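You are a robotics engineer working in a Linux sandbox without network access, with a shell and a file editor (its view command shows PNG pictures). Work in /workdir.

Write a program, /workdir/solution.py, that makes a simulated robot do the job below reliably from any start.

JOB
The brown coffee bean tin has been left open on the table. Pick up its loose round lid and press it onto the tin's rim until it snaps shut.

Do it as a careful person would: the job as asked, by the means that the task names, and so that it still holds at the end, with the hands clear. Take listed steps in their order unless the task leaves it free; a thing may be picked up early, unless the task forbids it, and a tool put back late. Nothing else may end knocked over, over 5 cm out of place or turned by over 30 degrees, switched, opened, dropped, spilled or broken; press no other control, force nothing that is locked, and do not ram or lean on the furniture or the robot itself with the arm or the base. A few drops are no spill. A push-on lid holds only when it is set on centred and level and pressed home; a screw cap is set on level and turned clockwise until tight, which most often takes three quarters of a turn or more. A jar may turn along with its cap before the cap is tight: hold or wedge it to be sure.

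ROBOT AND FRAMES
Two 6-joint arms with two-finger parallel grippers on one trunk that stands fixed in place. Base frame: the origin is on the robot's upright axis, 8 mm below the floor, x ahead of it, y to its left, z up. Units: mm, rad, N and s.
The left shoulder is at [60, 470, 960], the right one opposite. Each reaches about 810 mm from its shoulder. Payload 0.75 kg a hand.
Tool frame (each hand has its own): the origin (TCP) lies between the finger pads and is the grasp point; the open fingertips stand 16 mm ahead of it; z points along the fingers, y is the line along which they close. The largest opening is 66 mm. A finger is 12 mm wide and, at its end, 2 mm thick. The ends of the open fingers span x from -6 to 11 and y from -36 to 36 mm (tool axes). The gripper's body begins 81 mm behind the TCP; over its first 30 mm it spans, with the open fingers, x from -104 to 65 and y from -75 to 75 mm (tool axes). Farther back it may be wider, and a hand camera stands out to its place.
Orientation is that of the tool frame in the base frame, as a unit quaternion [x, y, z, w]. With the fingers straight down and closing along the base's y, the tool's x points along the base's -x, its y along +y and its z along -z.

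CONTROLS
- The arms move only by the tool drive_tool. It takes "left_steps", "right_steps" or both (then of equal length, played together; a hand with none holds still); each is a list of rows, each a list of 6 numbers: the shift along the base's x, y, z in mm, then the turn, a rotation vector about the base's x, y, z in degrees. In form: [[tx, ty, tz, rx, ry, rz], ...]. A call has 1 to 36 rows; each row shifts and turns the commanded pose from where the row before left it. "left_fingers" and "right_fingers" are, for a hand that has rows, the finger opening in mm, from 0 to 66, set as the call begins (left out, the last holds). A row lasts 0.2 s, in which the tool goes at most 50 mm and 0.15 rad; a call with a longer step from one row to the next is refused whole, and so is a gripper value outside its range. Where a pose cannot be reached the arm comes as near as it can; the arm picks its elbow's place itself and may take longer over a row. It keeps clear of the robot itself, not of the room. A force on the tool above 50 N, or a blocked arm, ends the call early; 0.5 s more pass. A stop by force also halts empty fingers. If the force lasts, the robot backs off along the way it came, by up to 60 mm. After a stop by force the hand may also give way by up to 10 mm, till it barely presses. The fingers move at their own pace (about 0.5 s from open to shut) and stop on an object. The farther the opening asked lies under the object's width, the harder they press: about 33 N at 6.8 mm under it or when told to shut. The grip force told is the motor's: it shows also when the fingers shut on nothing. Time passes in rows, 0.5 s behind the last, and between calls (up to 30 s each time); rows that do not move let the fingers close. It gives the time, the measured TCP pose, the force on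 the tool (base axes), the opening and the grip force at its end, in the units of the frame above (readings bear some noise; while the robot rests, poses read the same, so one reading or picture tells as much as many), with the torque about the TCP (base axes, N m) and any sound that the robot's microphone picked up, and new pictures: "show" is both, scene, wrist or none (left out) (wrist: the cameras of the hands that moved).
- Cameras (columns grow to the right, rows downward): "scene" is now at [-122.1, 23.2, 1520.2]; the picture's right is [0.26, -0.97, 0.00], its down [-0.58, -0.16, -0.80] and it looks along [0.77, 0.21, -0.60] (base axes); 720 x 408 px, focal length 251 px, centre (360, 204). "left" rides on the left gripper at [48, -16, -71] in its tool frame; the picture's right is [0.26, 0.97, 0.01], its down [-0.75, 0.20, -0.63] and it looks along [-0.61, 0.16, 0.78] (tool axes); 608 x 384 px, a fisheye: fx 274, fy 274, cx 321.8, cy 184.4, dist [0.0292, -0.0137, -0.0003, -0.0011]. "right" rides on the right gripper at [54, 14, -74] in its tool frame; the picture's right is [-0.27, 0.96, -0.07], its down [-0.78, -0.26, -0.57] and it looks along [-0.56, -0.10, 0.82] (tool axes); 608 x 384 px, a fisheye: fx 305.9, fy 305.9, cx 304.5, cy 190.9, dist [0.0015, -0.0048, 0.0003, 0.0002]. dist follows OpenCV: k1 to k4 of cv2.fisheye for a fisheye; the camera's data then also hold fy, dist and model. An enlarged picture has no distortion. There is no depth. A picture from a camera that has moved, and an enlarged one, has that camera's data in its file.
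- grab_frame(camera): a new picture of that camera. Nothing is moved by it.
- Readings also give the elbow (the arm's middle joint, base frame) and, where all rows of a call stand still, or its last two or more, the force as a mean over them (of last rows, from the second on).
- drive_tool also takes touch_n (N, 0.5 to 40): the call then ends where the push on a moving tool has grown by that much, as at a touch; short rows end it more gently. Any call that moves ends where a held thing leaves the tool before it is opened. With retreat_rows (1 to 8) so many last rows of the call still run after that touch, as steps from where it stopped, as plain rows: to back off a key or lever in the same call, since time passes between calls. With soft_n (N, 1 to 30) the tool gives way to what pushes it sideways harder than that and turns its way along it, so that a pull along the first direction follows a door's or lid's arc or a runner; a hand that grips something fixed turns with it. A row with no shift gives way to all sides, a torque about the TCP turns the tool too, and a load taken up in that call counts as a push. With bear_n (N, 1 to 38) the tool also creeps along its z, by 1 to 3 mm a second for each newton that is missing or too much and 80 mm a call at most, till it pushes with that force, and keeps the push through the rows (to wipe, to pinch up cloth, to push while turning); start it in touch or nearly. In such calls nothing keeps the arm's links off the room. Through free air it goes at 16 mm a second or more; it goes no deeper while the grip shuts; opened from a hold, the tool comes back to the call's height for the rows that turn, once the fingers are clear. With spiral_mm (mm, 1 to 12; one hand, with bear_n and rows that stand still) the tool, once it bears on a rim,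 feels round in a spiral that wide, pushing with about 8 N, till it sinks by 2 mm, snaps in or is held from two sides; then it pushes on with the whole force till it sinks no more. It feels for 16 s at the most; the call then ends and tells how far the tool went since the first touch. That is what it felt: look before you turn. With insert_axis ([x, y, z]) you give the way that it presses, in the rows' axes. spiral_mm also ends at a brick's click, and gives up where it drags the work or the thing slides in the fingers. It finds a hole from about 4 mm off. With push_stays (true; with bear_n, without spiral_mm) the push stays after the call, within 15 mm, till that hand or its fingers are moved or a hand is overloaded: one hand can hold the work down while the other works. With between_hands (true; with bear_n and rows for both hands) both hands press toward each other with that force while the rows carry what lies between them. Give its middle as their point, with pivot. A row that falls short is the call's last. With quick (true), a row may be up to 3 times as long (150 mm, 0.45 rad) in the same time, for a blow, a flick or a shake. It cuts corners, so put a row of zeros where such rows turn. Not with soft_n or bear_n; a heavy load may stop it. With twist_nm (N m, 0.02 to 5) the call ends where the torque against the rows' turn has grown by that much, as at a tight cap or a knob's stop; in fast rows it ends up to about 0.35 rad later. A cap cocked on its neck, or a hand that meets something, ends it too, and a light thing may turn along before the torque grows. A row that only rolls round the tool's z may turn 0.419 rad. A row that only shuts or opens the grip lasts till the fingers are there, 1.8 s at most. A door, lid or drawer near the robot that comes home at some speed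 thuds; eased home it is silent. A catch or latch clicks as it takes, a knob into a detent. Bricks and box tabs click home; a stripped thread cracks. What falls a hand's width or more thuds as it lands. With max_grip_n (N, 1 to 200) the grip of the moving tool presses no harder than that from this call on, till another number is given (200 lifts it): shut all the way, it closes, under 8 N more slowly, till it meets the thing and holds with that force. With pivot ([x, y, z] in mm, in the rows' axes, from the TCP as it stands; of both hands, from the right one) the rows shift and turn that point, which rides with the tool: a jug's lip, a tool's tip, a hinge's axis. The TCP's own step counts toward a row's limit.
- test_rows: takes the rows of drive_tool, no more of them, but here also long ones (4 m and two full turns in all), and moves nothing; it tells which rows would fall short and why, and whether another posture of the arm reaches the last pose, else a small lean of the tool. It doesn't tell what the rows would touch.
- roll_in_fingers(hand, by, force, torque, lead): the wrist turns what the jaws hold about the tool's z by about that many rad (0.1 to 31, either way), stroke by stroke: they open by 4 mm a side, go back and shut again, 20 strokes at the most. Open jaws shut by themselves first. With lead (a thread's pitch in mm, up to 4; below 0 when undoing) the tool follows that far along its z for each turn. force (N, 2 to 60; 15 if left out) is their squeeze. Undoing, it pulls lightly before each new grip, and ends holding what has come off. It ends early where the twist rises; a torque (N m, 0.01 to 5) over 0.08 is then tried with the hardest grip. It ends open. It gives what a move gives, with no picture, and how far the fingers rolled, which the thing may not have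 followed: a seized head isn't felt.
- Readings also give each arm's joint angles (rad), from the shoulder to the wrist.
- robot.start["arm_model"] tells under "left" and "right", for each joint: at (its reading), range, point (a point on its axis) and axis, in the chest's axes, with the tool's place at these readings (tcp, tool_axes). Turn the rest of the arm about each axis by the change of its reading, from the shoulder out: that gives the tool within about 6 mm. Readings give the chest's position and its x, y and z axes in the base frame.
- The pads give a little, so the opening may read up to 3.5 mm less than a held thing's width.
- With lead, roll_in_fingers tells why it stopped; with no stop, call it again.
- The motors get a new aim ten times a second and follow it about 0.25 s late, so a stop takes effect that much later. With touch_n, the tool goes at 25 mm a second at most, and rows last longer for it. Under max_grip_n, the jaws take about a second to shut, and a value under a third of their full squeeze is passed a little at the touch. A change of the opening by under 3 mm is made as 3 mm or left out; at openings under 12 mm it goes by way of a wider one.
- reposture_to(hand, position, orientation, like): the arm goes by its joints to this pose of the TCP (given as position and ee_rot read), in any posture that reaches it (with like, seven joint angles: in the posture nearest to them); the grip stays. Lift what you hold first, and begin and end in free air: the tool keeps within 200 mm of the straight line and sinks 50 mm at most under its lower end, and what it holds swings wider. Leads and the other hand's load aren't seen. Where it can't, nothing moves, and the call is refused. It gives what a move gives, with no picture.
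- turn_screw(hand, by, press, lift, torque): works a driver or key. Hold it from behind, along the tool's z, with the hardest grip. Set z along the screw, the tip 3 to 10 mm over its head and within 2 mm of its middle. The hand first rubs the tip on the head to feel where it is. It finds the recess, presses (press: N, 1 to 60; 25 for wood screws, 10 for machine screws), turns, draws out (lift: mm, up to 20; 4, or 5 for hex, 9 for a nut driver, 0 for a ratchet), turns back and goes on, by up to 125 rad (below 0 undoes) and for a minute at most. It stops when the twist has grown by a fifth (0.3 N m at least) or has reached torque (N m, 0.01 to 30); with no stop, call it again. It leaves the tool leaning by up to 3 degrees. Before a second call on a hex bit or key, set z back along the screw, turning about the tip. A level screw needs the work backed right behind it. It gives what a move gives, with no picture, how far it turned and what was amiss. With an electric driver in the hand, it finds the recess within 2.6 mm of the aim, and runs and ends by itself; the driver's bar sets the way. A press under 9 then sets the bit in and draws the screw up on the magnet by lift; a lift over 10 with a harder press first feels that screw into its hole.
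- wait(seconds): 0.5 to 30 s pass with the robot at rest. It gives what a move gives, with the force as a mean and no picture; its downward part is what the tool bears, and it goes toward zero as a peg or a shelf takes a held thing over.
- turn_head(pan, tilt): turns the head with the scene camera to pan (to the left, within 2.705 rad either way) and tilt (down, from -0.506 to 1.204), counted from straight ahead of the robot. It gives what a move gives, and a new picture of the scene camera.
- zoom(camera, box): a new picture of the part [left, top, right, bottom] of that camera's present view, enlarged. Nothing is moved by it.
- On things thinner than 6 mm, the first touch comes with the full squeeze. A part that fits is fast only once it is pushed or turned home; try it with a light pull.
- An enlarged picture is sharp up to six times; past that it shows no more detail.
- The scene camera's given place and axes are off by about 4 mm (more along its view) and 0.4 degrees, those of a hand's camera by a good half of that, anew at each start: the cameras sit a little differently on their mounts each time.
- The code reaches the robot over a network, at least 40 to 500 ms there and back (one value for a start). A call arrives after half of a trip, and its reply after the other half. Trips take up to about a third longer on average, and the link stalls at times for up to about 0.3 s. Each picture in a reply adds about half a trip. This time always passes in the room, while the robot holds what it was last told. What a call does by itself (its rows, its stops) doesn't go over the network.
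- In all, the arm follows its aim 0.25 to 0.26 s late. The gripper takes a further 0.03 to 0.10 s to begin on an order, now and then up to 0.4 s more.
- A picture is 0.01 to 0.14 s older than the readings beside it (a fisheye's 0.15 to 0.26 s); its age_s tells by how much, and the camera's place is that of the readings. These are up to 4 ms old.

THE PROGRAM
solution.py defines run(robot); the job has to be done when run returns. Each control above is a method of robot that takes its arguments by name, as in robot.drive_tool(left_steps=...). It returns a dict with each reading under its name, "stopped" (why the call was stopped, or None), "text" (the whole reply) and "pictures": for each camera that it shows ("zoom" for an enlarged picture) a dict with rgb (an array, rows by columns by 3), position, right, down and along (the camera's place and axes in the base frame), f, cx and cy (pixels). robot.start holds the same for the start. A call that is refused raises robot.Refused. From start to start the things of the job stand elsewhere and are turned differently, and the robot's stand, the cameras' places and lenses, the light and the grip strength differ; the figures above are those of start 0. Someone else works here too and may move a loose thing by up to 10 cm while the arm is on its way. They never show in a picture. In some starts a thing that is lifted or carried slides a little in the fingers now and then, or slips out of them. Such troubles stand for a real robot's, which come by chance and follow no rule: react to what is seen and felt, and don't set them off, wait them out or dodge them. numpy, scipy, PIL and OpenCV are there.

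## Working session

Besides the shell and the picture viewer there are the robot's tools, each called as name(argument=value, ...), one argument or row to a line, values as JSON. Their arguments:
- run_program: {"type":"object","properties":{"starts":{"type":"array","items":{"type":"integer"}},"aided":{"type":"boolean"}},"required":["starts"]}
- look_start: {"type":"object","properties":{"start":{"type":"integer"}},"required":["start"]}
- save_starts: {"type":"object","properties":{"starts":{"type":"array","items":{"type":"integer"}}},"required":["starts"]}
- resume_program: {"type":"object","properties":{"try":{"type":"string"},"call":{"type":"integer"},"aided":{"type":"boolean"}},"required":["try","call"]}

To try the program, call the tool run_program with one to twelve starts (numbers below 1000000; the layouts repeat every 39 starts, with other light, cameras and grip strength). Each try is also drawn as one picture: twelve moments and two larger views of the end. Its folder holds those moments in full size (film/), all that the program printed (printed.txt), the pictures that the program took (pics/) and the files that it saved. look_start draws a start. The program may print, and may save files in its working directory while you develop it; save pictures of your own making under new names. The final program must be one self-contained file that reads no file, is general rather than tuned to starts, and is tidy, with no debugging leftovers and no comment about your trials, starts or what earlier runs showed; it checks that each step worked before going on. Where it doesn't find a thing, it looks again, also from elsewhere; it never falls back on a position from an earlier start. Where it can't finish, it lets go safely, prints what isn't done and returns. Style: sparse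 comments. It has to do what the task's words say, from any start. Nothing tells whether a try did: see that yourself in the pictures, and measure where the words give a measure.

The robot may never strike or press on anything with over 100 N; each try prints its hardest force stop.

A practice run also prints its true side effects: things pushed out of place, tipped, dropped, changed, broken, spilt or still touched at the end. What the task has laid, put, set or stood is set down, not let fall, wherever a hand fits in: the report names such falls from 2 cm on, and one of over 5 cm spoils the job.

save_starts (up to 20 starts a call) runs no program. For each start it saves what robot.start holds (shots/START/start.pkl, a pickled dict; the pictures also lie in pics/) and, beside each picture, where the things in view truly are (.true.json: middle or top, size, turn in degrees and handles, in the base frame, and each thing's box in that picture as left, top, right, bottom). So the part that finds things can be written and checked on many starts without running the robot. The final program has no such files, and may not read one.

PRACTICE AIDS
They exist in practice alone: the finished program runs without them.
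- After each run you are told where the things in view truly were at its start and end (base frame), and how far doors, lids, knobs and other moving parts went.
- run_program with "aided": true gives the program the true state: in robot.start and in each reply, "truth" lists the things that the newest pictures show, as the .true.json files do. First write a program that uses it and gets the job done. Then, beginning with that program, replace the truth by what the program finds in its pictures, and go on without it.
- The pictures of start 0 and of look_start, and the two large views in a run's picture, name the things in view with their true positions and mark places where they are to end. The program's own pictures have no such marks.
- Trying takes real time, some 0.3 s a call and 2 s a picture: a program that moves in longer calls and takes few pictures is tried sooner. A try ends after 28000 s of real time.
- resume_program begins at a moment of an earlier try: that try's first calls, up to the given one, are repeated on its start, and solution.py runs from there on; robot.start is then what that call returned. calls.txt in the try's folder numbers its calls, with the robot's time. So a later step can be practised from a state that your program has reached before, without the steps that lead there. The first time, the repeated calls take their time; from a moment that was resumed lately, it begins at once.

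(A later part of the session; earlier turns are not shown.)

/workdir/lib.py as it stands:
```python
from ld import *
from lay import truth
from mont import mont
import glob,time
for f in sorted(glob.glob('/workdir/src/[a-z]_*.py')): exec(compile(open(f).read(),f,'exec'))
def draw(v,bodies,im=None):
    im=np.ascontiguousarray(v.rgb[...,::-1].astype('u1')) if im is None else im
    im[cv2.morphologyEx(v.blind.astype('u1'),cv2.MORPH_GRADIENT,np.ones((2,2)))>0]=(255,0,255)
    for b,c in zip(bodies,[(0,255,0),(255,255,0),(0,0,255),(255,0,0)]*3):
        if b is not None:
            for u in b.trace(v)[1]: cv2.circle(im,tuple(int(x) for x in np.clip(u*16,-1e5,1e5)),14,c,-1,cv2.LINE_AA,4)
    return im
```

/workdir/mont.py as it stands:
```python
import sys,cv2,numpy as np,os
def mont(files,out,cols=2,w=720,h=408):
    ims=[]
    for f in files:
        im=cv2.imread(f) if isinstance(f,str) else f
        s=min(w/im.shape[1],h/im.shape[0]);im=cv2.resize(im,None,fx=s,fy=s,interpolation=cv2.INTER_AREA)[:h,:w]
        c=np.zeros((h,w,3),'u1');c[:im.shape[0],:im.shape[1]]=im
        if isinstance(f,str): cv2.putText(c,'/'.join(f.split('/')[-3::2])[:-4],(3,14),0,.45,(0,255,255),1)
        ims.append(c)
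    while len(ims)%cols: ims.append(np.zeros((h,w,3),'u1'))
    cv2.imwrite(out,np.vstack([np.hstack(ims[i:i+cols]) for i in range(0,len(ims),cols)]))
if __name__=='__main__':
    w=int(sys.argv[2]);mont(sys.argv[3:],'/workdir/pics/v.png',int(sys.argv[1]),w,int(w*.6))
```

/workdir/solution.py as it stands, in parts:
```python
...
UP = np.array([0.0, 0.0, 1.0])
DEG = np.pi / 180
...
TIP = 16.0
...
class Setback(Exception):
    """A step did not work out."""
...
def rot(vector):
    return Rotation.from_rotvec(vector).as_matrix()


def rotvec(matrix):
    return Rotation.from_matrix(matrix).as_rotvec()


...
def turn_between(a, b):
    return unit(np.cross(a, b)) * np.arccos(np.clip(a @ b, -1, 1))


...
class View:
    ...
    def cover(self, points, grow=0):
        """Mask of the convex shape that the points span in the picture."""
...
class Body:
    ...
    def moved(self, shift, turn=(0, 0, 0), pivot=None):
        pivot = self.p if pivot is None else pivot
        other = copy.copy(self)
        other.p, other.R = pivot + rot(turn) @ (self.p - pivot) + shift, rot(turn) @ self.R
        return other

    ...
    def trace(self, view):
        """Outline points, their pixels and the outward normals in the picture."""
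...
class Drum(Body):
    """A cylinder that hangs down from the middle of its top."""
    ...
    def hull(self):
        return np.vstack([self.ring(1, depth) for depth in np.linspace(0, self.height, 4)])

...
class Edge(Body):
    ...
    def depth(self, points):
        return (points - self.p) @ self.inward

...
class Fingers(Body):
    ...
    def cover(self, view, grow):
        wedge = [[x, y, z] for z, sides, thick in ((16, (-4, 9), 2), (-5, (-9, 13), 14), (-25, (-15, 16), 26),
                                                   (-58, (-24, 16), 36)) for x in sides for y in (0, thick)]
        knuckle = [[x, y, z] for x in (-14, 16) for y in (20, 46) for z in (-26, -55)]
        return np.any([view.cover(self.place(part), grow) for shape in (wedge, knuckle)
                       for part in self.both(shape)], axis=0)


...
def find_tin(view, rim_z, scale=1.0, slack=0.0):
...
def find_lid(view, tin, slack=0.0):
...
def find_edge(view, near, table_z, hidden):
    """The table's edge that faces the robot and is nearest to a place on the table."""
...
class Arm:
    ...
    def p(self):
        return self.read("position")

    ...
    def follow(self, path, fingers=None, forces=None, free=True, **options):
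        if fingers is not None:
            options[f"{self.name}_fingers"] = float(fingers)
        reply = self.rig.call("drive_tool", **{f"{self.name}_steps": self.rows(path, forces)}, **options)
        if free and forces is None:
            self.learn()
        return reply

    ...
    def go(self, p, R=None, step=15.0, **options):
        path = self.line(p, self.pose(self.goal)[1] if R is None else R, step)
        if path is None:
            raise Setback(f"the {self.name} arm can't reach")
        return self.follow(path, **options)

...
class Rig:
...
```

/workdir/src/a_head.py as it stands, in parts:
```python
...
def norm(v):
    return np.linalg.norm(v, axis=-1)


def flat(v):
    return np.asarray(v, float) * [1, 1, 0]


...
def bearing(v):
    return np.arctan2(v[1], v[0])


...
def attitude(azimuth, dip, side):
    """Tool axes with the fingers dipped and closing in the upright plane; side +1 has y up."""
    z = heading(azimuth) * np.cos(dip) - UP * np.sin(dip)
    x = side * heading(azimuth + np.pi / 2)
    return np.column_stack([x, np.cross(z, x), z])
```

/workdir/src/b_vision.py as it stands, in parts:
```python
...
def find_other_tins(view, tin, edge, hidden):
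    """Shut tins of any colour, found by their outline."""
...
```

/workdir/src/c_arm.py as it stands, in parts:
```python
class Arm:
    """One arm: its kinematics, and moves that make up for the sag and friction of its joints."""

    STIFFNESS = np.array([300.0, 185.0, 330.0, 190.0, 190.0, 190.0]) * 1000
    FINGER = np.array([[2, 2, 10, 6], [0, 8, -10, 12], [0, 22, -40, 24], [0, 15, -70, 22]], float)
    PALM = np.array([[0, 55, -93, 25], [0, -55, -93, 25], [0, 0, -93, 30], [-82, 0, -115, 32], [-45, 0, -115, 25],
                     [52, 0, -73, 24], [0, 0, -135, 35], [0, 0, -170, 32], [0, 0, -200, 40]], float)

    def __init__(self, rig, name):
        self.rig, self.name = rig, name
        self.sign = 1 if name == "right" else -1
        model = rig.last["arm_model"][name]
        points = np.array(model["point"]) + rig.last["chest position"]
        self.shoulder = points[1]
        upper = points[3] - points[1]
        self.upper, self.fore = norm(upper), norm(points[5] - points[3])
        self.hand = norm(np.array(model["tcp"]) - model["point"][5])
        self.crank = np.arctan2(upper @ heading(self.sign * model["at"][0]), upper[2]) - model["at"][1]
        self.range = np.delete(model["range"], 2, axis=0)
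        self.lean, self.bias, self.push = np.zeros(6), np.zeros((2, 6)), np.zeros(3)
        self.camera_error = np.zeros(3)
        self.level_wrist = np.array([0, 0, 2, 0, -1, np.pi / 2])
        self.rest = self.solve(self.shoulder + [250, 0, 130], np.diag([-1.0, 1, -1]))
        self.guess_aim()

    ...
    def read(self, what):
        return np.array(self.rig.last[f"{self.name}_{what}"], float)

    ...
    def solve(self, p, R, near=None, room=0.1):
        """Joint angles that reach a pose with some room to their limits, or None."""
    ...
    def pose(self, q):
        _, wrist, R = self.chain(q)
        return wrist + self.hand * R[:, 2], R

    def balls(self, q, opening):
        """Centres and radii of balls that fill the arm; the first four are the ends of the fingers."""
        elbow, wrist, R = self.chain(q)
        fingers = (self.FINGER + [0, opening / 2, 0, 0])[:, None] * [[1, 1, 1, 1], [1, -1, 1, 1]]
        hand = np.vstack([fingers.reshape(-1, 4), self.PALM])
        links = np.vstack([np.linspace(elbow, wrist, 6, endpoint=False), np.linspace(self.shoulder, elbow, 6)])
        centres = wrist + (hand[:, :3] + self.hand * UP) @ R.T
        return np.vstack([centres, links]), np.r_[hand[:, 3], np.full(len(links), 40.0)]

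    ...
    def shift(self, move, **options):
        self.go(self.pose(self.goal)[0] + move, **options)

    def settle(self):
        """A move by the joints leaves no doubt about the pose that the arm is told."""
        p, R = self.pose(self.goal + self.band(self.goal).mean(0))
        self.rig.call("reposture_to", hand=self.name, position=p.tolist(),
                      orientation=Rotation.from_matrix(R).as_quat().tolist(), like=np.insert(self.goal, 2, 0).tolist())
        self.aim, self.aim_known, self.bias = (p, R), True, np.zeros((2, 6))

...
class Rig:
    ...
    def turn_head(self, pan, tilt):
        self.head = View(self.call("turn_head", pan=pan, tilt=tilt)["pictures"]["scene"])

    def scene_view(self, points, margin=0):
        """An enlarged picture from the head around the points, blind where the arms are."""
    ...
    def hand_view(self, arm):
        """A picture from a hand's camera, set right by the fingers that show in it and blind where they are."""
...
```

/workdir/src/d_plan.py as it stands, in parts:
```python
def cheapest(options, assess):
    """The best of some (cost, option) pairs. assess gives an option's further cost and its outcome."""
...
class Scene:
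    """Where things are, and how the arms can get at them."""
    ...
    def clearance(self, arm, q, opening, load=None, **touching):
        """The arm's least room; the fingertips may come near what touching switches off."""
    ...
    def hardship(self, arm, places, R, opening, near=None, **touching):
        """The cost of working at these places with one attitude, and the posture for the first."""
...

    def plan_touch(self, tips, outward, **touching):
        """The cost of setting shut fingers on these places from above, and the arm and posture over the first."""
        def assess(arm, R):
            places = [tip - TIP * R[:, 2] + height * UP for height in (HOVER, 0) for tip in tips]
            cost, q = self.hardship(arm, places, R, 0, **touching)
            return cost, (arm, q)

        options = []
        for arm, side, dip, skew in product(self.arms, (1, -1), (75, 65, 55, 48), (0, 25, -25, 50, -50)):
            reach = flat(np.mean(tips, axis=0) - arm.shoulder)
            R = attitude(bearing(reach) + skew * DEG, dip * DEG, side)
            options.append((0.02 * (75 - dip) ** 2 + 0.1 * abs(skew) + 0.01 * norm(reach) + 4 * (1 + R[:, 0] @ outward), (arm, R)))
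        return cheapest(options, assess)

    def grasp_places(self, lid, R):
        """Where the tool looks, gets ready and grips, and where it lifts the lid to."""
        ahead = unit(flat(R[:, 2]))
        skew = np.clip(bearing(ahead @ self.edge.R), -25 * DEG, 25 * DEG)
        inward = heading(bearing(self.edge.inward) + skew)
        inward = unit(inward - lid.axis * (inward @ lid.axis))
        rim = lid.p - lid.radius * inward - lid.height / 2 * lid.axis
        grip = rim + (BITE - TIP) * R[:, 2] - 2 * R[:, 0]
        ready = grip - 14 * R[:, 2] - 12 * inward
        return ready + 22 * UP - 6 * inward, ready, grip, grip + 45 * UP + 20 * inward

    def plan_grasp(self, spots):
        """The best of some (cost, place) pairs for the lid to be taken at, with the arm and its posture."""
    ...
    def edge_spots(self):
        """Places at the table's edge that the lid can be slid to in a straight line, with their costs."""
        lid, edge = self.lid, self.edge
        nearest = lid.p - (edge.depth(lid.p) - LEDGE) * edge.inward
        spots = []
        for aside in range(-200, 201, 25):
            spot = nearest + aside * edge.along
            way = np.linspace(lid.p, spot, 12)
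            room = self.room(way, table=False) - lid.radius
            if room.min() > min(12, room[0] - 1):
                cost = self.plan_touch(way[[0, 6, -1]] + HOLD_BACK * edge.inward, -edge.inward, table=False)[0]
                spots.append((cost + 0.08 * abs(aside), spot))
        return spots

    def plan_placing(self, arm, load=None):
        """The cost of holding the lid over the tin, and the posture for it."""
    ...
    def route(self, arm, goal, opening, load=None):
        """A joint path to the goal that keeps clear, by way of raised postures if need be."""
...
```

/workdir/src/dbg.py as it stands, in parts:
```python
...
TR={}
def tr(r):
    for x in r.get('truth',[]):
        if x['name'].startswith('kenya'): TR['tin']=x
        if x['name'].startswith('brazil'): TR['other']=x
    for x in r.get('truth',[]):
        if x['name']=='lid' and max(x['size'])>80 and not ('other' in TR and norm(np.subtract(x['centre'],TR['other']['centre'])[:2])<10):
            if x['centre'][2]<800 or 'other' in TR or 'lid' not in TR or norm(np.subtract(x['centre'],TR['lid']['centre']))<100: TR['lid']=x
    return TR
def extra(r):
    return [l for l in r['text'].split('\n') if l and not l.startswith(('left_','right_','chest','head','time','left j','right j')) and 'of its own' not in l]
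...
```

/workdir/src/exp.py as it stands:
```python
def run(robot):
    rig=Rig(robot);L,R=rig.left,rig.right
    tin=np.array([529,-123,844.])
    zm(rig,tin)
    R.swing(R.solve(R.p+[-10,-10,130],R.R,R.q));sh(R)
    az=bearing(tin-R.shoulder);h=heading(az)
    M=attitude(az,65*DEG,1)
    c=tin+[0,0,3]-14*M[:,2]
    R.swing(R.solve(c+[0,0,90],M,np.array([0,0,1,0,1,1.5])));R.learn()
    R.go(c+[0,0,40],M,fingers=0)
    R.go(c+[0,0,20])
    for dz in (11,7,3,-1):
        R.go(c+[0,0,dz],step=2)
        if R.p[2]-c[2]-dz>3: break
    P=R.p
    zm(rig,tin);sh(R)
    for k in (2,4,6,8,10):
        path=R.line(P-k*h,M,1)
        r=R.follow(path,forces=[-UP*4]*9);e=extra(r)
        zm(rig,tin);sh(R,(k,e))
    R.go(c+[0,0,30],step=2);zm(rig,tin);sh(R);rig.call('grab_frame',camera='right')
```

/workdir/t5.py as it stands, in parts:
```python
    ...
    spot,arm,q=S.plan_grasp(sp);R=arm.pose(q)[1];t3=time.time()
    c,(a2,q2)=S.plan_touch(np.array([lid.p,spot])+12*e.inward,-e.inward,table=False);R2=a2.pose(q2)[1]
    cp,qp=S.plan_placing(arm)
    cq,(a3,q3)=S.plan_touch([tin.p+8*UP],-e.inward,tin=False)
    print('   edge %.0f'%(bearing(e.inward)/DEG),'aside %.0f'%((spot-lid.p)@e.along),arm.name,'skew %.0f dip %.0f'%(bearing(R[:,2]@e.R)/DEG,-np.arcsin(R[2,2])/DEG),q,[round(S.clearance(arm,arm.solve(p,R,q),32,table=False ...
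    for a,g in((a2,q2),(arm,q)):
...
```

```bash
cd /workdir && python3 - <<'E'
s=open('src/c_arm.py').read()
s=s.replace('''                     [52, 0, -73, 24], [0, 0, -135, 35]''','''                     [0, 0, -135, 35]''')
s=s.replace("self.PALM])","self.PALM, [*self.camera, 18]])")
s=s.replace("        self.camera_error = np.zeros(3)\n","""        lens = rig.last["pictures"][name]
        self.camera = (lens["position"] - 8 * np.array(lens["along"]) - self.p) @ self.R
        self.camera_error = np.zeros(3)
""")
open('src/c_arm.py','w').write(s)
s=open('src/d_plan.py').read()
a=s.index("    def plan_touch");b=s.index("    def grasp_places")
s=s[:a]+'''    def plan_touch(self, middles, offsets, **touching):
        """How to set shut fingers on the lid at these places: the cost, and the arm, posture and offset."""
        def assess(arm, R, offset):
            places = [middle + offset - TIP * R[:, 2] + height * UP for height in (HOVER, 0) for middle in middles]
            cost, q = self.hardship(arm, places, R, 0, **touching)
            return cost, (arm, q, offset)

        options = []
        for arm, side, dip, skew in product(self.arms, (1, -1), (75, 65, 55, 48), (0, 20, -20, 40, -40)):
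            reach = flat(np.mean(middles, axis=0) - arm.shoulder)
            R = attitude(bearing(reach) + skew * DEG, dip * DEG, side)
            cost = 0.02 * (75 - dip) ** 2 + 0.1 * abs(skew) + 0.01 * norm(reach) + 4 * (1 - R[:, 0] @ self.edge.inward)
            options += [(cost + 0.2 * norm(offset - offsets[0]), (arm, R, offset)) for offset in offsets]
        return cheapest(options, assess)

    def plan_slide(self, spot):
        offsets = [HOLD_BACK * self.edge.inward + aside * self.edge.along for aside in (0, 26, -26)]
        return self.plan_touch(np.linspace(self.lid.p, spot, 3), offsets, table=False)

'''+s[b:]
s=s.replace('''                cost = self.plan_touch(way[[0, 6, -1]] + HOLD_BACK * edge.inward, -edge.inward, table=False)[0]
                spots.append((cost + 0.08 * abs(aside), spot))''','''                spots.append((self.plan_slide(spot)[0] + 0.08 * abs(aside), spot))''')
open('src/d_plan.py','w').write(s)
s=open('t5.py').read()
s=s.replace("c,(a2,q2)=S.plan_touch(np.array([lid.p,spot])+12*e.inward,-e.inward,table=False)","c,(a2,q2,off)=S.plan_slide(spot)").replace("cq,(a3,q3)=S.plan_touch([tin.p+8*UP],-e.inward,tin=False)","cq,(a3,q3,_)=S.plan_touch([tin.p+8*UP],[0*UP],tin=False)").replace("round(c),q2,","round(c),q2,off@e.R,round(S.clearance(a2,a2.solve(a2.pose(q2)[0]-45*UP,R2),0,table=False)),")
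open('t5.py','w').write(s)
E
python3 t5.py | grep -v array
```

```text
   edge 1 aside -0 right skew 60 dip 24 [ 0.92  0.83  2.18 -0.16 -1.02  1.59] [22, 26, 22, 21] drag right 7 [ 0.84  0.89  1.14  0.02  0.85 -1.63] [12.  0. -0.] 34 place 3 [ 0.37  0.46  2.33 -0.   -1.05  1.57] press right 8 0.2 0.9
      18 50 0.0      25 22 0.0
   edge -47 aside 0 left skew 0 dip 12 [ 0.31  1.01  1.98 -0.53 -1.23  1.65] [84, 78, 52, 37] drag left 17 [ 0.57  1.02  0.95 -0.01  0.74  1.6 ] [12. -0. -0.] 28 place 3 [ 0.8   0.59  2.06 -0.   -0.9   1.57] press left 13 0.2 0.1
      12 45 0.0      29 50 0.0
   edge 43 aside 0 right skew 6 dip 8 [ 0.69  1.01  2.26 -0.16 -1.55  1.55] [31, 35, 50, 33] drag right 10 [ 0.78  0.9   1.09  0.    0.89 -1.57] [12.  0.  0.] 34 place 3 [ 0.57  0.61  1.9   0.   -0.77  1.57] press right 22 0.2 0.1
      22 43 0.0      35 31 0.0
   edge -48 aside 25 left skew -0 dip 8 [ 0.37  1.    2.03 -0.48 -1.33  1.62] [82, 76, 50, 34] drag left 35 [0.61 1.   0.93 0.   0.77 1.56] [12. 26.  0.] 20 place 3 [ 0.81  0.51  2.13 -0.   -0.9   1.57] press left 11 0.6 0.1
      13 32 0.0      32 49 0.0
   edge 2 aside 0 right skew 30 dip 16 [ 1.07  0.99  1.67  0.65 -0.89  1.28] [34, 37, 42, 30] drag left 18 [ 0.7   1.01  0.89  0.03  0.8  -1.64] [12. -0.  0.] 26 place 3 [ 0.4   0.7   1.66  0.   -0.62  1.57] press right 49 0.3 0.1
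      26 46 0.0      25 34 0.0
   edge 45 aside -0 right skew 18 dip 8 [ 0.88  1.01  2.   -0.21 -1.3   1.6 ] [42, 43, 45, 30] drag left 9 [ 0.83  0.73  1.43 -0.12  0.74 -1.19] [12. -0.  0.] 29 place 3 [ 0.63  0.6   1.94 -0.   -0.79  1.57] press right 20 0.5 0.1
      20 35 0.0      31 42 0.0
   edge 2 aside 0 right skew 36 dip 16 [ 1.05  1.    1.7   0.5  -0.89  1.36] [35, 38, 39, 28] drag left 15 [ 0.7   0.98  0.97  0.03  0.75 -1.64] [12. -0.  0.] 28 place 3 [ 0.54  0.6   1.94 -0.   -0.8   1.57] press right 19 0.2 0.1
      26 47 0.0      24 35 0.0
   edge 4 aside -0 left skew -30 dip 12 [ 1.02  1.01  1.84  0.63 -1.12  1.4 ] [27, 29, 41, 27] drag left 17 [ 0.7   1.03  0.89  0.03  0.78 -1.63] [12.  0. -0.] 27 place 3 [ 0.85  0.87  1.38 -0.   -0.5   1.57] press right 16 0.2 0.1
      27 46 0.0      29 27 0.0
   edge 8 aside -50 right skew 42 dip 16 [ 1.09  0.97  1.71  0.3  -0.85  1.44] [25, 25, 31, 24] drag left 6 [ 0.61  0.7   1.43  0.04  0.74 -1.7 ] [12.  0.  0.] 33 place 3 [ 0.51  0.51  2.07  0.   -0.83  1.57] press right 13 0.1 0.2
      27 49 0.0      31 25 0.0
   edge -50 aside 0 left skew 0 dip 8 [ 0.38  1.03  2.16 -0.49 -1.48  1.55] [82, 76, 50, 34] drag left 14 [ 0.6   0.83  1.32  0.29  0.61 -2.17] [12.  0.  0.] 29 place 3 [ 0.85  0.6   2.01  0.   -0.86  1.57] press right 14 0.3 0.1
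      30 49 0.0      31 46 0.0
   edge -49 aside -0 left skew 0 dip 8 [ 0.03  1.02  1.89 -0.85 -1.28  1.75] [82, 76, 50, 34] drag left 13 [ 0.44  0.93  1.07 -0.02  0.71  1.61] [12. -0.  0.] 28 place 3 [ 0.87  0.48  2.19  0.   -0.93  1.57] press left 10 0.2 0.1
      13 47 0.0      31 49 0.0
   edge 46 aside 0 right skew 18 dip 8 [ 0.7   1.01  2.17 -0.42 -1.47  1.55] [49, 52, 45, 30] drag left 7 [ 0.88  0.88  1.14  0.03  0.86 -1.66] [12. -0. -0.] 32 place 3 [ 0.7   0.54  2.09  0.   -0.89  1.57] press right 12 0.7 0.1
      26 35 0.0      31 44 0.0
```

```bash
cd /workdir && cat > src/e_task.py <<'E'


class Job(Rig, Scene):
    def __init__(self, robot):
        Rig.__init__(self, robot)
        Scene.__init__(self, self.arms)

    def travel(self, arm, goal, fingers=None, load=None):
        opening = max(arm.opening, fingers or 0)
        arm.follow(self.route(arm, goal, opening, load), fingers=fingers, free=arm.aim_known)

    def rest(self, arm):
        if np.abs(arm.q - arm.rest).max() > 0.1:
            self.travel(arm, arm.rest)
        if not arm.aim_known:
            arm.settle()

    def look_closely(self, drum, shift, hide=None):
        view = self.scene_view(drum.hull(), 16)
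        return fit(view, drum, shift, hidden=hide and view.cover(hide.hull(), 4))

    def survey(self):
        self.turn_head(0.0, 0.86)
        view = self.scene_view([[250, 430, 720], [250, -430, 720], [850, 0, 850]])
        tin = find_tin(view, 840)
        if tin is None:
            raise Setback("the open brown tin is not in sight")
        self.tin = self.look_closely(tin, 8)
        lid = find_lid(view, self.tin)
        if lid is None:
            raise Setback("the lid is not in sight")
        self.lid = lid
        hidden = view.blind | view.cover(self.tin.hull(), 4) | view.cover(lid.hull(), 4)
        self.edge = find_edge(view, lid.p, self.tin.p[2] - self.tin.height, hidden)
        self.others = find_other_tins(view, self.tin, self.edge, hidden)

    def see_lid(self, arm, lid, shift, hide=None):
        view = self.hand_view(arm)
        hidden = hide and view.cover(hide.moved(lid.p - self.lid.p).hull(), 10)
        found = fit(view, lid, shift, 3 * DEG, hidden=hidden)
        if found.support < 0.6 or found.seen < 0.3:
            raise Setback("the lid is not where it was")
        return view, found

    def touch(self, arm, p):
        """Let the fingertips down on what lies at about p, till they bear on it lightly."""
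        arm.go(p + 7 * UP, step=6)
        while arm.p[2] > p[2] - 14:
            before = arm.p[2]
            arm.go(np.r_[p[:2], before - 1], step=0.6, push=-3 * UP)
            if before - arm.p[2] < 1:
                return
        raise Setback("the fingers met nothing")

    def slide(self, spot):
        arm, q, offset = self.plan_slide(spot)[1]
        self.travel(arm, q, fingers=0)
        view, lid = self.see_lid(arm, self.lid, 12, self.tin)
        edge = self.edge.moved(lid.p - self.lid.p).moved(0, turn_between(UP, lid.axis), lid.p)
        edge = fit(view, edge, [8, 8, 0], yaw=2 * DEG, hidden=view.cover(lid.hull(), 5))
        if edge.support < 0.5:
            raise Setback("the table's edge is not in sight")
        move = (spot - self.lid.p) @ self.edge.along * edge.along - (edge.depth(lid.p) - LEDGE) * edge.inward
        self.note("slide", arm, edge.depth(lid.p), self.edge.depth(self.lid.p), edge.depth(view.p), lid.p - self.lid.p, lid.axis / DEG)
        self.touch(arm, lid.p + offset - TIP * arm.R[:, 2])
        self.note("touch", arm, (arm.p + TIP * arm.R[:, 2] - lid.p))
        arm.go(arm.p, push=-5 * UP)
        arm.go(arm.p + flat(move), step=4, push=-5 * UP)
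        self.note("slid", arm)
        arm.go(arm.p + 8 * UP, step=3, free=False)
        arm.shift((HOVER - 8) * UP)
        view, lid = self.see_lid(arm, lid.moved(flat(move)), 6)
        self.note("after", arm, edge.depth(lid.p))
        self.rest(arm)
        self.lid = self.look_closely(self.lid.moved(flat(move)), [8, 8, 1], self.tin)
        self.edge = self.edge.moved((self.edge.depth(self.lid.p) - edge.depth(lid.p)) * self.edge.inward)

    def pick(self):
        _, arm, q = self.plan_grasp([(0, self.lid.p)])
        R = arm.pose(q)[1]
        self.travel(arm, q, fingers=JAWS_READY)
        _, lid = self.see_lid(arm, self.lid, 12, self.tin)
        self.note("look", arm, lid.p - self.lid.p, lid.axis / DEG)
        arm.go(self.grasp_places(lid, R)[1], step=6)
        _, lid = self.see_lid(arm, lid, 4, self.tin)
        self.note("ready", arm, lid.p - self.lid.p, lid.axis / DEG)
        _, _, grip, lifted = self.grasp_places(lid, R)
        arm.go(grip, step=5)
        self.see_lid(arm, lid, 4, self.tin)
        arm.grip(0, 6, max_grip_n=16)
        self.see_lid(arm, lid, 4, self.tin)
        self.note("gripped", arm)
        arm.go(lifted, step=5)
        if arm.opening < 6:
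            raise Setback("the lid slipped out")
        side = np.sign(R[2, 1])
        load = Drum((lid.p - grip) @ R * [1, 0, 1] + [0, side * 6, 0], lid.radius, lid.height, rot([-side * np.pi / 2, 0, 0]))
        return arm, self.see_load(arm, self.hand_view(arm), load)

    def see_load(self, arm, view, load, hidden=None):
        lid = fit(view, load.moved(arm.p, rotvec(arm.R), np.zeros(3)), [5, 5, 3], 4 * DEG, hidden=hidden)
        load = lid.moved(-arm.p, rotvec(arm.R.T), arm.p)
        self.note("load", arm, load.p, load.axis / DEG, lid.support)
        return load

    def place(self, arm, load):
        self.travel(arm, self.plan_placing(arm, load)[1], load=load)
        view = self.hand_view(arm)
        lid = load.moved(arm.p, rotvec(arm.R), np.zeros(3))
        tin = fit(view, self.tin, 12, 3 * DEG, hidden=view.cover(lid.hull(), 8))
        load = self.see_load(arm, view, load, view.cover(tin.hull(), 4))
        self.note("tin", arm, tin.p - self.tin.p, tin.axis / DEG, tin.support)

    def note(self, *what):
        pass

    def run(self):
        for arm in self.arms:
            self.hand_view(arm)
            self.rest(arm)
        self.survey()
        self.slide(self.plan_grasp(self.edge_spots())[0])
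        self.place(*self.pick())


def run(robot):
    Job(robot).run()
E
cat > src/dbg2.py <<'E'

import pickle
def _f(x):
    if isinstance(x,np.ndarray): return '['+' '.join('%.1f'%v for v in x)+']'
    if isinstance(x,(float,np.floating)): return '%.2f'%x
    return str(x)
LOG=open('log.txt','w')
NC=[0]
def _note(self,tag,arm=None,*what):
    t=TR
    s='#%d %s '%(NC[0],tag)
    if arm: s+='%s p%s err%s F%s w%.1f | '%(arm.name[0],_f(arm.p),_f(arm.p-arm.pose(arm.goal)[0]),arm.read('force').round().astype(int),arm.opening)
    s+=' '.join(_f(x) for x in what)+' || '+' '.join('%s%s/%d'%(k,[int(v) for v in t[k]['centre']],t[k]['tilt']) for k in('lid','tin') if k in t)
    print(s,file=LOG,flush=True)
    pickle.dump(dict(scene={k:(type(getattr(self,k)).__name__,getattr(self,k).__dict__) for k in('tin','lid','edge') if getattr(self,k) is not None},head=self.head.__dict__|{'rgb':None},arms=[{k:v for k,v in a.__dict__.items() if k!='rig'} for a in self.arms]),open('state%03d.pkl'%NC[0],'wb')) if tag=='tin' else None
Job.note=_note
_call=Rig.call
def call(self,name,**k):
    r=_call(self,name,**k);NC[0]+=1;tr(r)
    e=extra(r) if name in('drive_tool','reposture_to') else None
    if e: print('#%d'%NC[0],e,file=LOG,flush=True)
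    return r
Rig.call=call
_fit=fit
def fit(view,body,*a,**k):
    b=_fit(view,body,*a,**k)
    if not hasattr(view,'im'): view.im=np.ascontiguousarray(view.rgb[...,::-1].astype('u1'));view.n=NC[0];view.k=0
    view.im[cv2.morphologyEx(view.blind.astype('u1'),cv2.MORPH_GRADIENT,np.ones((2,2)))>0]=(255,0,255)
    c=(0,255,0) if b.support>0.6 else (0,0,255)
    for u in b.trace(view)[1]: cv2.circle(view.im,tuple(int(x) for x in np.clip(u*16,-1e5,1e5)),12,c,-1,cv2.LINE_AA,4)
    cv2.putText(view.im,'%s %.2f %.2f'%(type(b).__name__,b.support,b.seen),(3,34+14*view.k),0,.45,c,1);view.k+=1
    cv2.imwrite('fit%03d.jpg'%view.n,view.im,[cv2.IMWRITE_JPEG_QUALITY,92])
    return b
E
cat > mk.sh <<'E'
cd /workdir
case $1 in
 dbg) cat src/[a-z]_*.py src/dbg.py src/dbg2.py > solution.py;;
 exp) cat src/[a-z]_*.py src/dbg.py src/dbg2.py src/exp.py > solution.py;;
 *) cat src/[a-z]_*.py | python3 -c "
import sys,re
s=sys.stdin.read()
s=re.sub(r'(?m)^ *self\.note\(.*\n','',s).replace('    def note(self, *what):\n        pass\n\n','')
sys.stdout.write(s)" > solution.py;;
esac
python3 -m py_compile solution.py
E
sh mk.sh dbg
```

```text
(no output)
```

run_program(
  starts=[0,4,15],
  aided=true,
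)

```text
start 0: the program ran to its end; ended at 63 s after 33 calls; force stops 0; side effects: kenya tin/cap is still touched; picture: runs/018_start0/film.png
truly, at the start (base frame, mm): kenya bean tin middle [528.0, -124.0, 786.0], turned -10.0 degrees; lid middle [517.0, 74.0, 734.0], turned -26.0 degrees; lid middle [656.0, 231.0, 841.0], turned -133.0 degrees; brazil bean tin middle [656.0, 231.0, 786.0], turned -133.0 degrees
truly, at the end (base frame, mm): kenya bean tin middle [528.0, -124.0, 786.0], turned -10.0 degrees; lid middle [525.0, -112.0, 886.0], turned -19.0 degrees; table wiping cloth middle [674.0, -411.0, 728.0], its own corners [[540.0, -326.0, 729.0], [587.0, -539.0, 729.0], [802.0, -493.0, 729.0], [755.0, -280.0, 729.0]], 100% lying open; lid middle [656.0, 231.0, 841.0], turned -133.0 degrees; brazil bean tin middle [656.0, 231.0, 786.0], turned -133.0 degrees; lid middle [908.0, -260.0, 812.0], turned -134.0 degrees

start 4: the program ran to its end; ended at 57 s after 33 calls; force stops 0; side effects: kenya tin/cap is still touched; picture: runs/018_start4/film.png
truly, at the start (base frame, mm): kenya bean tin middle [442.0, -218.0, 777.0], turned 72.0 degrees; lid middle [433.0, -19.0, 725.0], turned -92.0 degrees; table wiping cloth middle [554.0, -503.0, 720.0], its own corners [[425.0, -410.0, 720.0], [458.0, -626.0, 720.0], [676.0, -593.0, 720.0], [643.0, -378.0, 720.0]], 100% lying open; lid middle [628.0, 216.0, 832.0], turned -69.0 degrees
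truly, at the end (base frame, mm): kenya bean tin middle [442.0, -218.0, 777.0], turned 72.0 degrees; lid middle [441.0, -176.0, 874.0], turned -105.0 degrees; table wiping cloth middle [554.0, -503.0, 720.0], its own corners [[425.0, -410.0, 720.0], [458.0, -626.0, 720.0], [676.0, -593.0, 720.0], [643.0, -378.0, 720.0]], 100% lying open; cutlery tub middle [772.0, -172.0, 758.0], turned -142.0 degrees; fork middle [780.0, -182.0, 725.0], turned -142.0 degrees; curry spoon middle [795.0, -202.0, 727.0], turned 38.0 degrees

start 15: the program crashed; ended at 47 s after 24 calls; force stops 0; side effects: the hand isn't clear of kenya tin/cap; picture: runs/018_start15/film.png
truly, at the start (base frame, mm): kenya bean tin middle [455.0, 48.0, 780.0], turned 138.0 degrees; lid middle [557.0, 87.0, 728.0], turned -167.0 degrees; table wiping cloth middle [252.0, -316.0, 722.0], its own corners [[239.0, -157.0, 723.0], [96.0, -322.0, 723.0], [262.0, -467.0, 723.0], [405.0, -302.0, 723.0]], 100% lying open
truly, at the end (base frame, mm): kenya bean tin middle [455.0, 48.0, 780.0], turned 138.0 degrees; lid middle [530.0, 145.0, 728.0], turned -164.0 degrees; brazil bean tin middle [760.0, 155.0, 780.0], turned -92.0 degrees; lid middle [760.0, 155.0, 835.0], turned -92.0 degrees; lid middle [557.0, -489.0, 806.0], turned -105.0 degrees; table wiping cloth middle [252.0, -316.0, 722.0], its own corners [[239.0, -157.0, 723.0], [96.0, -322.0, 723.0], [262.0, -467.0, 723.0], [405.0, -302.0, 723.0]], 100% lying open; onion jar middle [557.0, -489.0, 766.0], turned -105.0 degrees; spray bottle trigger middle [700.0, -593.0, 947.0], turned to -0.0 degrees (shut 0.0, open 20.0)
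truly, parts that move: spray bottle trigger turns from 0 (shut) to 20 (open) degrees: -0 at the start, -0 to -0 on the way, -0 at the end
Traceback (most recent call last):
  File "solution.py", line 919, in run
    Job(robot).run()
    ~~~~~~~~~~~~~~^^
  File "solution.py", line 915, in run
    self.place(*self.pick())
                ~~~~~~~~~^^
  File "solution.py", line 877, in pick
    _, lid = self.see_lid(arm, lid, 4, self.tin)
             ~~~~~~~~~~~~^^^^^^^^^^^^^^^^^^^^^^^
  File "solution.py", line 834, in see_lid
    raise Setback("the lid is not where it was")
<run_path>.Setback: the lid is not where it was
```

```bash
cd /workdir && tail -n 30 runs/018_*/log.txt
```

```text
==> runs/018_start0/log.txt <==
#11 slide l p[523.4 77.7 791.8] err[-2.9 -3.0 0.0] F[-19  16   4] w0.0 | 62.08 66.75 75.09 [-0.5 0.6 3.6] [2.7 -0.5 57.2] || lid[517, 74, 734]/0 tin[528, -124, 786]/0
#14 touch l p[525.6 81.3 753.9] err[-0.4 -0.0 1.0] F[-15  11  10] w0.0 | [11.7 1.3 3.5] || lid[517, 74, 734]/0 tin[528, -124, 786]/0
#16 slid l p[486.1 80.5 753.9] err[3.3 3.5 0.2] F[ 15 -12  -2] w0.0 |  || lid[478, 73, 734]/0 tin[528, -124, 786]/0
#19 after l p[487.2 83.0 798.1] err[1.1 2.5 -0.8] F[-3  3 -8] w0.0 | 22.70 || lid[478, 73, 734]/0 tin[528, -124, 786]/0
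#23 look r p[412.0 32.8 752.8] err[-1.5 0.2 -0.9] F[ -5 -12  11] w32.0 | [6.3 -10.5 9.3] [1.5 -2.8 57.2] || lid[478, 73, 734]/0 tin[528, -124, 786]/0
#25 ready r p[423.4 25.7 740.3] err[-1.5 0.2 -0.5] F[ -7 -12  10] w32.0 | [7.0 -10.7 10.1] [1.5 -2.7 57.2] || lid[478, 73, 734]/0 tin[528, -124, 786]/0
#29 gripped r p[447.3 38.7 737.5] err[0.8 -0.5 0.6] F[-10 -12  10] w22.4 |  || lid[477, 72, 734]/2 tin[528, -124, 786]/0
#31 load r p[465.0 49.7 782.2] err[1.3 0.3 0.3] F[-3 -5 -8] w9.5 | [5.8 2.4 39.6] [2.1 56.9 6.6] 0.41 || lid[489, 84, 758]/28 tin[528, -124, 786]/0
#33 load r p[498.8 -148.9 904.5] err[-0.9 0.7 0.5] F[4 4 7] w9.5 | [5.9 2.2 41.1] [2.6 56.8 6.8] 0.62 || lid[525, -112, 887]/19 tin[528, -124, 786]/0
#33 tin r p[498.8 -148.9 904.5] err[-0.9 0.7 0.5] F[4 4 7] w9.5 | [2.7 -7.8 7.3] [0.6 -3.0 57.2] 0.91 || lid[525, -112, 887]/19 tin[528, -124, 786]/0

==> runs/018_start15/log.txt <==
#11 slide l p[584.1 94.1 792.4] err[-1.6 -1.2 0.4] F[-20  15   4] w0.0 | 83.10 83.76 89.19 [-4.9 1.7 -3.9] [0.3 -0.0 57.3] || lid[557, 87, 728]/0 tin[455, 48, 780]/0
#13 touch l p[582.2 95.0 748.5] err[1.3 -2.1 0.4] F[ 4 -3  7] w0.0 | [28.7 6.5 5.4] || lid[558, 85, 728]/0 tin[455, 48, 780]/0
#15 slid l p[553.3 156.9 748.4] err[-1.9 -2.0 0.2] F[ 16 -12  -2] w0.0 |  || lid[530, 145, 728]/0 tin[455, 48, 780]/0
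#18 after l p[552.1 156.2 793.9] err[-1.2 -0.7 0.5] F[-2  3 -8] w0.0 | 22.39 || lid[530, 145, 728]/0 tin[455, 48, 780]/0
#22 look l p[484.2 201.5 751.6] err[-0.9 -0.4 -0.4] F[ 5 -1  3] w32.0 | [-17.5 -10.9 2.5] [0.4 1.6 57.3] || lid[530, 145, 728]/0 tin[455, 48, 780]/0

==> runs/018_start4/log.txt <==
#11 slide r p[447.6 -9.1 784.1] err[-1.7 1.2 0.4] F[-15 -17   4] w0.0 | 71.27 69.58 113.95 [-10.6 -2.1 8.5] [-1.0 0.9 57.3] || lid[433, -19, 725]/0 tin[442, -218, 777]/0
#14 touch r p[437.8 -13.2 750.3] err[-1.0 -0.8 1.0] F[-15 -18  10] w0.0 | [11.1 -0.3 3.2] || lid[433, -19, 725]/0 tin[442, -218, 777]/0
#16 slid r p[387.6 7.4 750.3] err[3.8 -2.7 -0.0] F[13 15 -2] w0.0 |  || lid[389, 2, 725]/0 tin[442, -218, 777]/0
#19 after r p[386.1 6.5 794.4] err[-1.5 -0.9 -0.9] F[-1 -2 -9] w0.0 | 27.09 || lid[389, 2, 725]/0 tin[442, -218, 777]/0
#23 look r p[332.3 -31.6 747.4] err[-1.5 -1.2 0.1] F[-4 -8 11] w31.8 | [14.3 -27.5 12.0] [1.4 -3.2 57.2] || lid[389, 2, 725]/0 tin[442, -218, 777]/0
#25 ready r p[352.2 -55.2 737.0] err[-1.1 -0.4 -0.1] F[2 5 5] w31.8 | [16.3 -26.5 14.5] [1.1 -3.2 57.2] || lid[389, 2, 725]/0 tin[442, -218, 777]/0
#29 gripped r p[372.5 -35.8 737.7] err[0.7 1.0 3.9] F[-4 -7 11] w17.4 |  || lid[392, 4, 726]/2 tin[442, -218, 777]/0
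#31 load r p[388.8 -28.9 777.0] err[-0.8 -1.3 -1.9] F[ -4  -3 -10] w11.1 | [-18.8 6.3 37.7] [-1.0 57.3 1.3] 0.94 || lid[406, 9, 749]/27 tin[442, -218, 777]/0
#33 load r p[407.2 -213.8 891.0] err[-0.1 -0.6 0.6] F[  8   6 -12] w11.1 | [-15.3 5.4 42.2] [-1.5 57.2 2.4] 1.00 || lid[441, -176, 874]/14 tin[442, -218, 777]/0
#33 tin r p[407.2 -213.8 891.0] err[-0.1 -0.6 0.6] F[  8   6 -12] w11.1 | [5.4 -32.7 5.8] [1.3 -3.1 57.2] 0.97 || lid[441, -176, 874]/14 tin[442, -218, 777]/0
```

```bash
cd /workdir && sed -n 20,33p runs/018_start0/calls.txt | tr '\n' ';'; python3 mont.py 3 600 runs/018_start0/fit0{11,19,23,27,29,31,33}.jpg runs/018_start4/fit0{23,27,29,31,33}.jpg runs/018_start15/fit0{11,22,24}.jpg
```

```text
20 36.5 s drive_tool;21 36.6 s zoom;22 43.5 s drive_tool;23 43.6 s grab_frame;24 45.6 s drive_tool;25 45.8 s grab_frame;26 48.2 s drive_tool;27 48.4 s grab_frame;28 55.2 s drive_tool;29 55.4 s grab_frame;30 58.6 s drive_tool;31 58.7 s grab_frame;32 63.0 s drive_tool;33 63.1 s grab_frame;
```

View /workdir/pics/v.png

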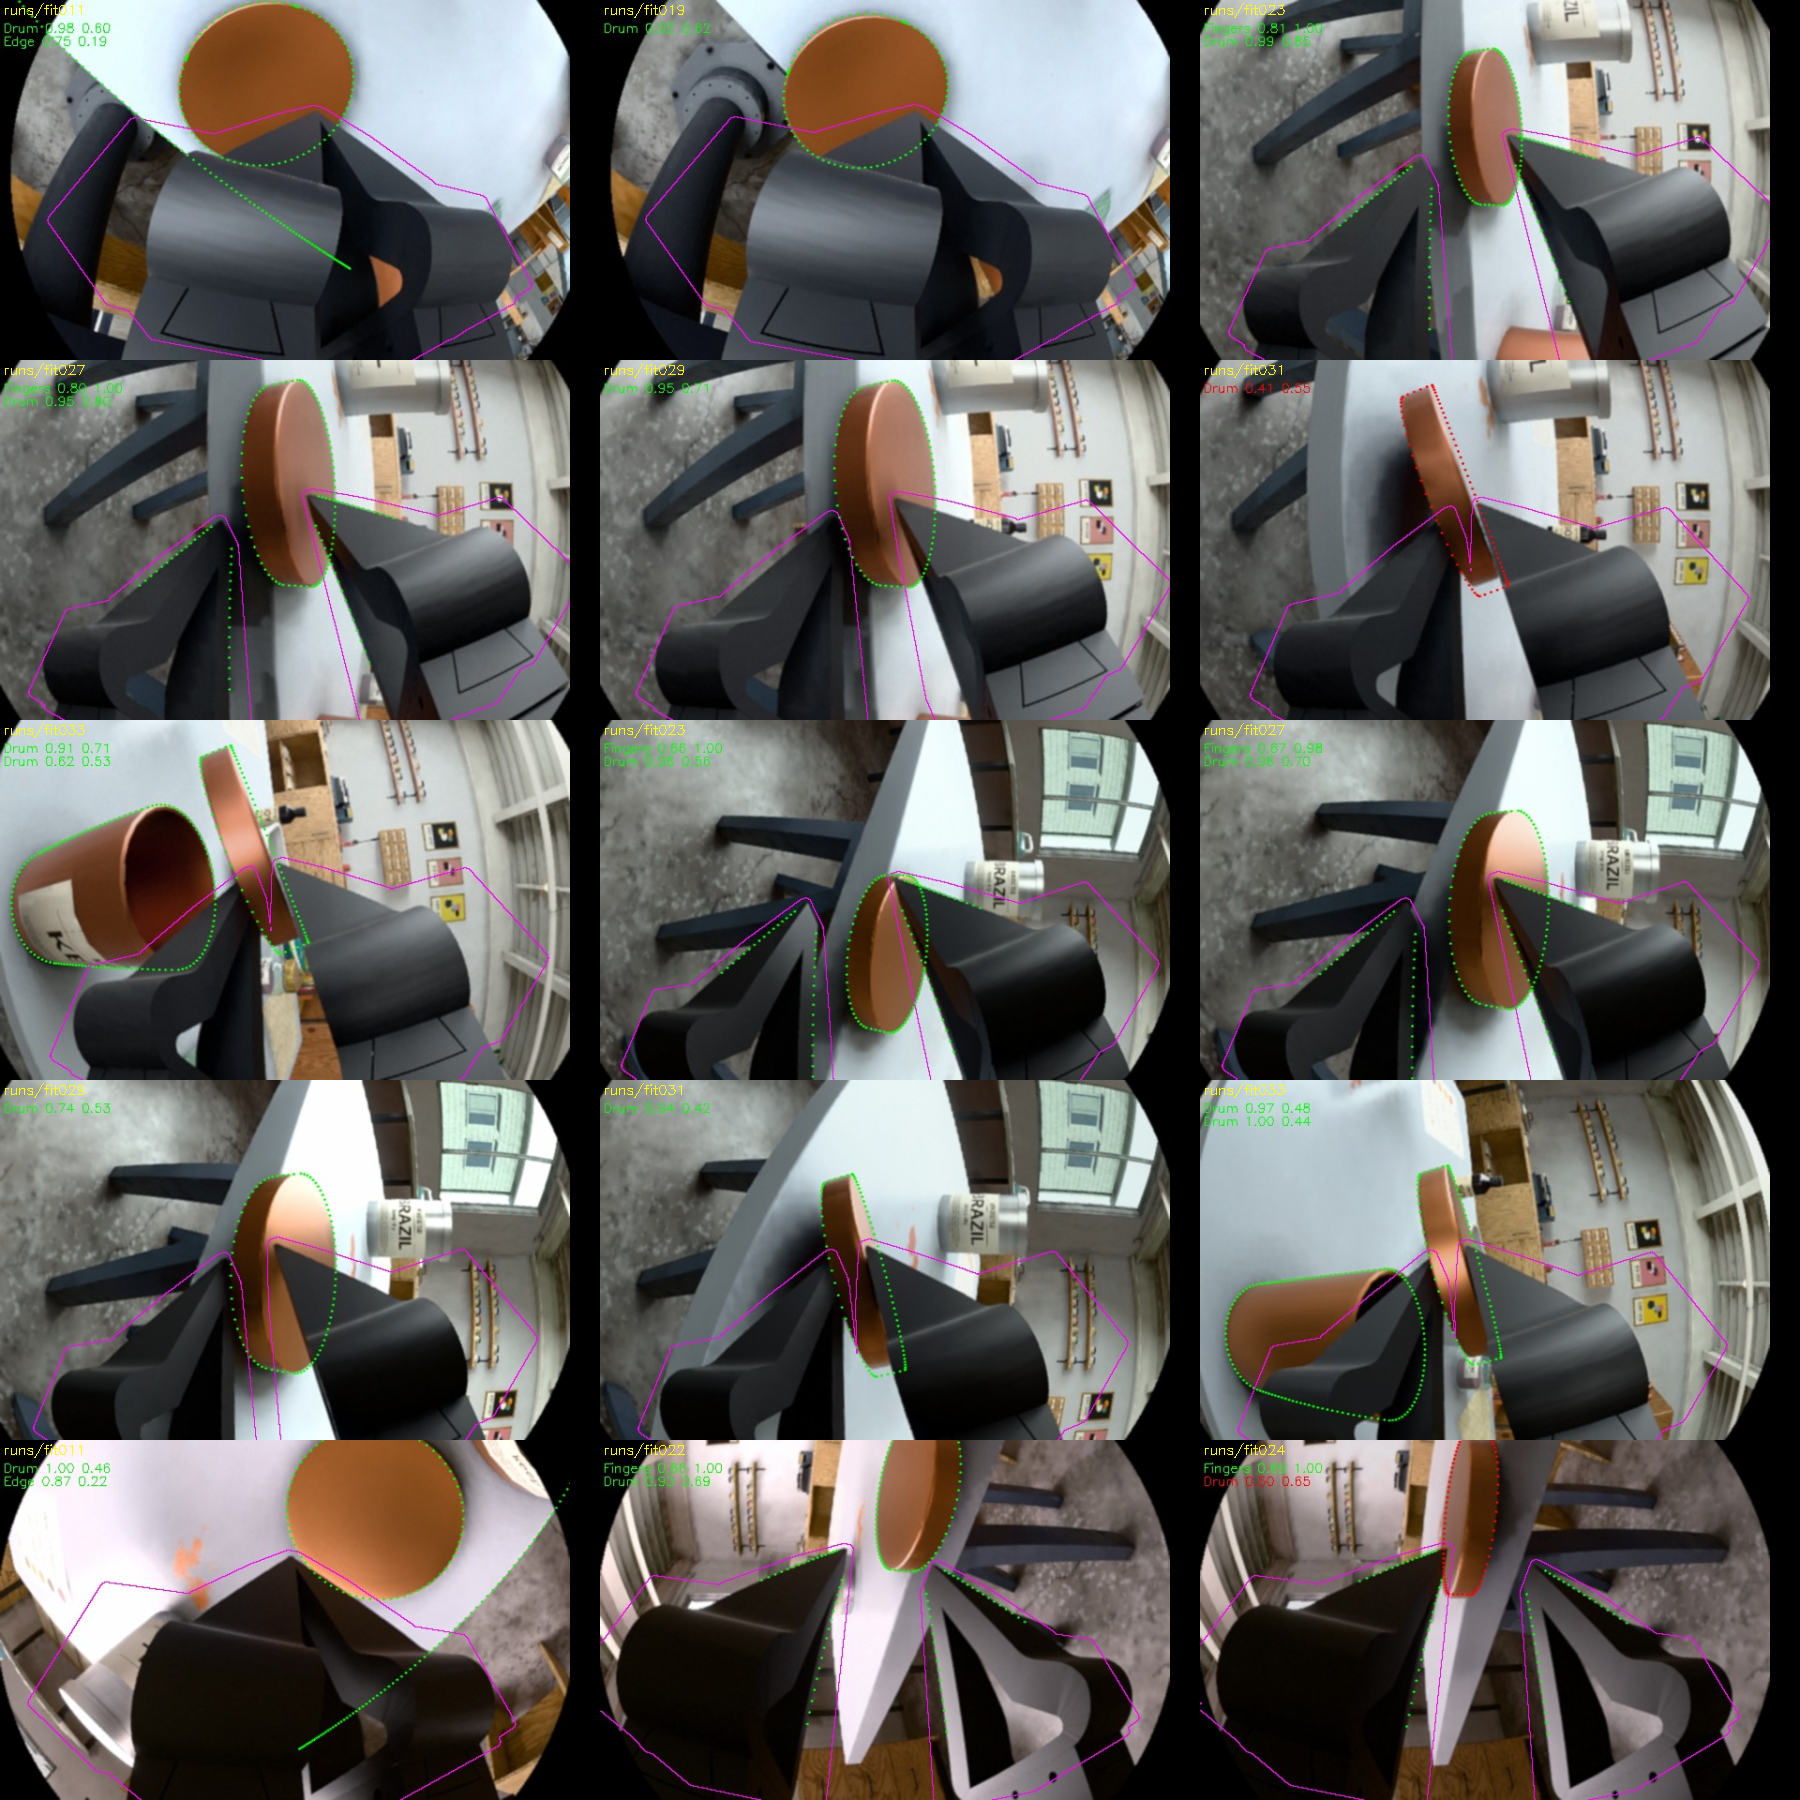

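```bash
cd /workdir && python3 - <<'E'
import cv2,numpy as np
from mont import mont
fs=['runs/018_start0/fit027.jpg','runs/018_start15/fit024.jpg','runs/018_start15/fit001.jpg','runs/018_start0/fit001.jpg']
g=lambda im:(255*(im/255)**.6).astype('u1')
mont([cv2.resize(g(cv2.imread(f)[20:340,70:530]),None,fx=2,fy=2,interpolation=cv2.INTER_CUBIC) for f in fs],'pics/v.png',2,920,640)
E
```

```text
(no output)
```

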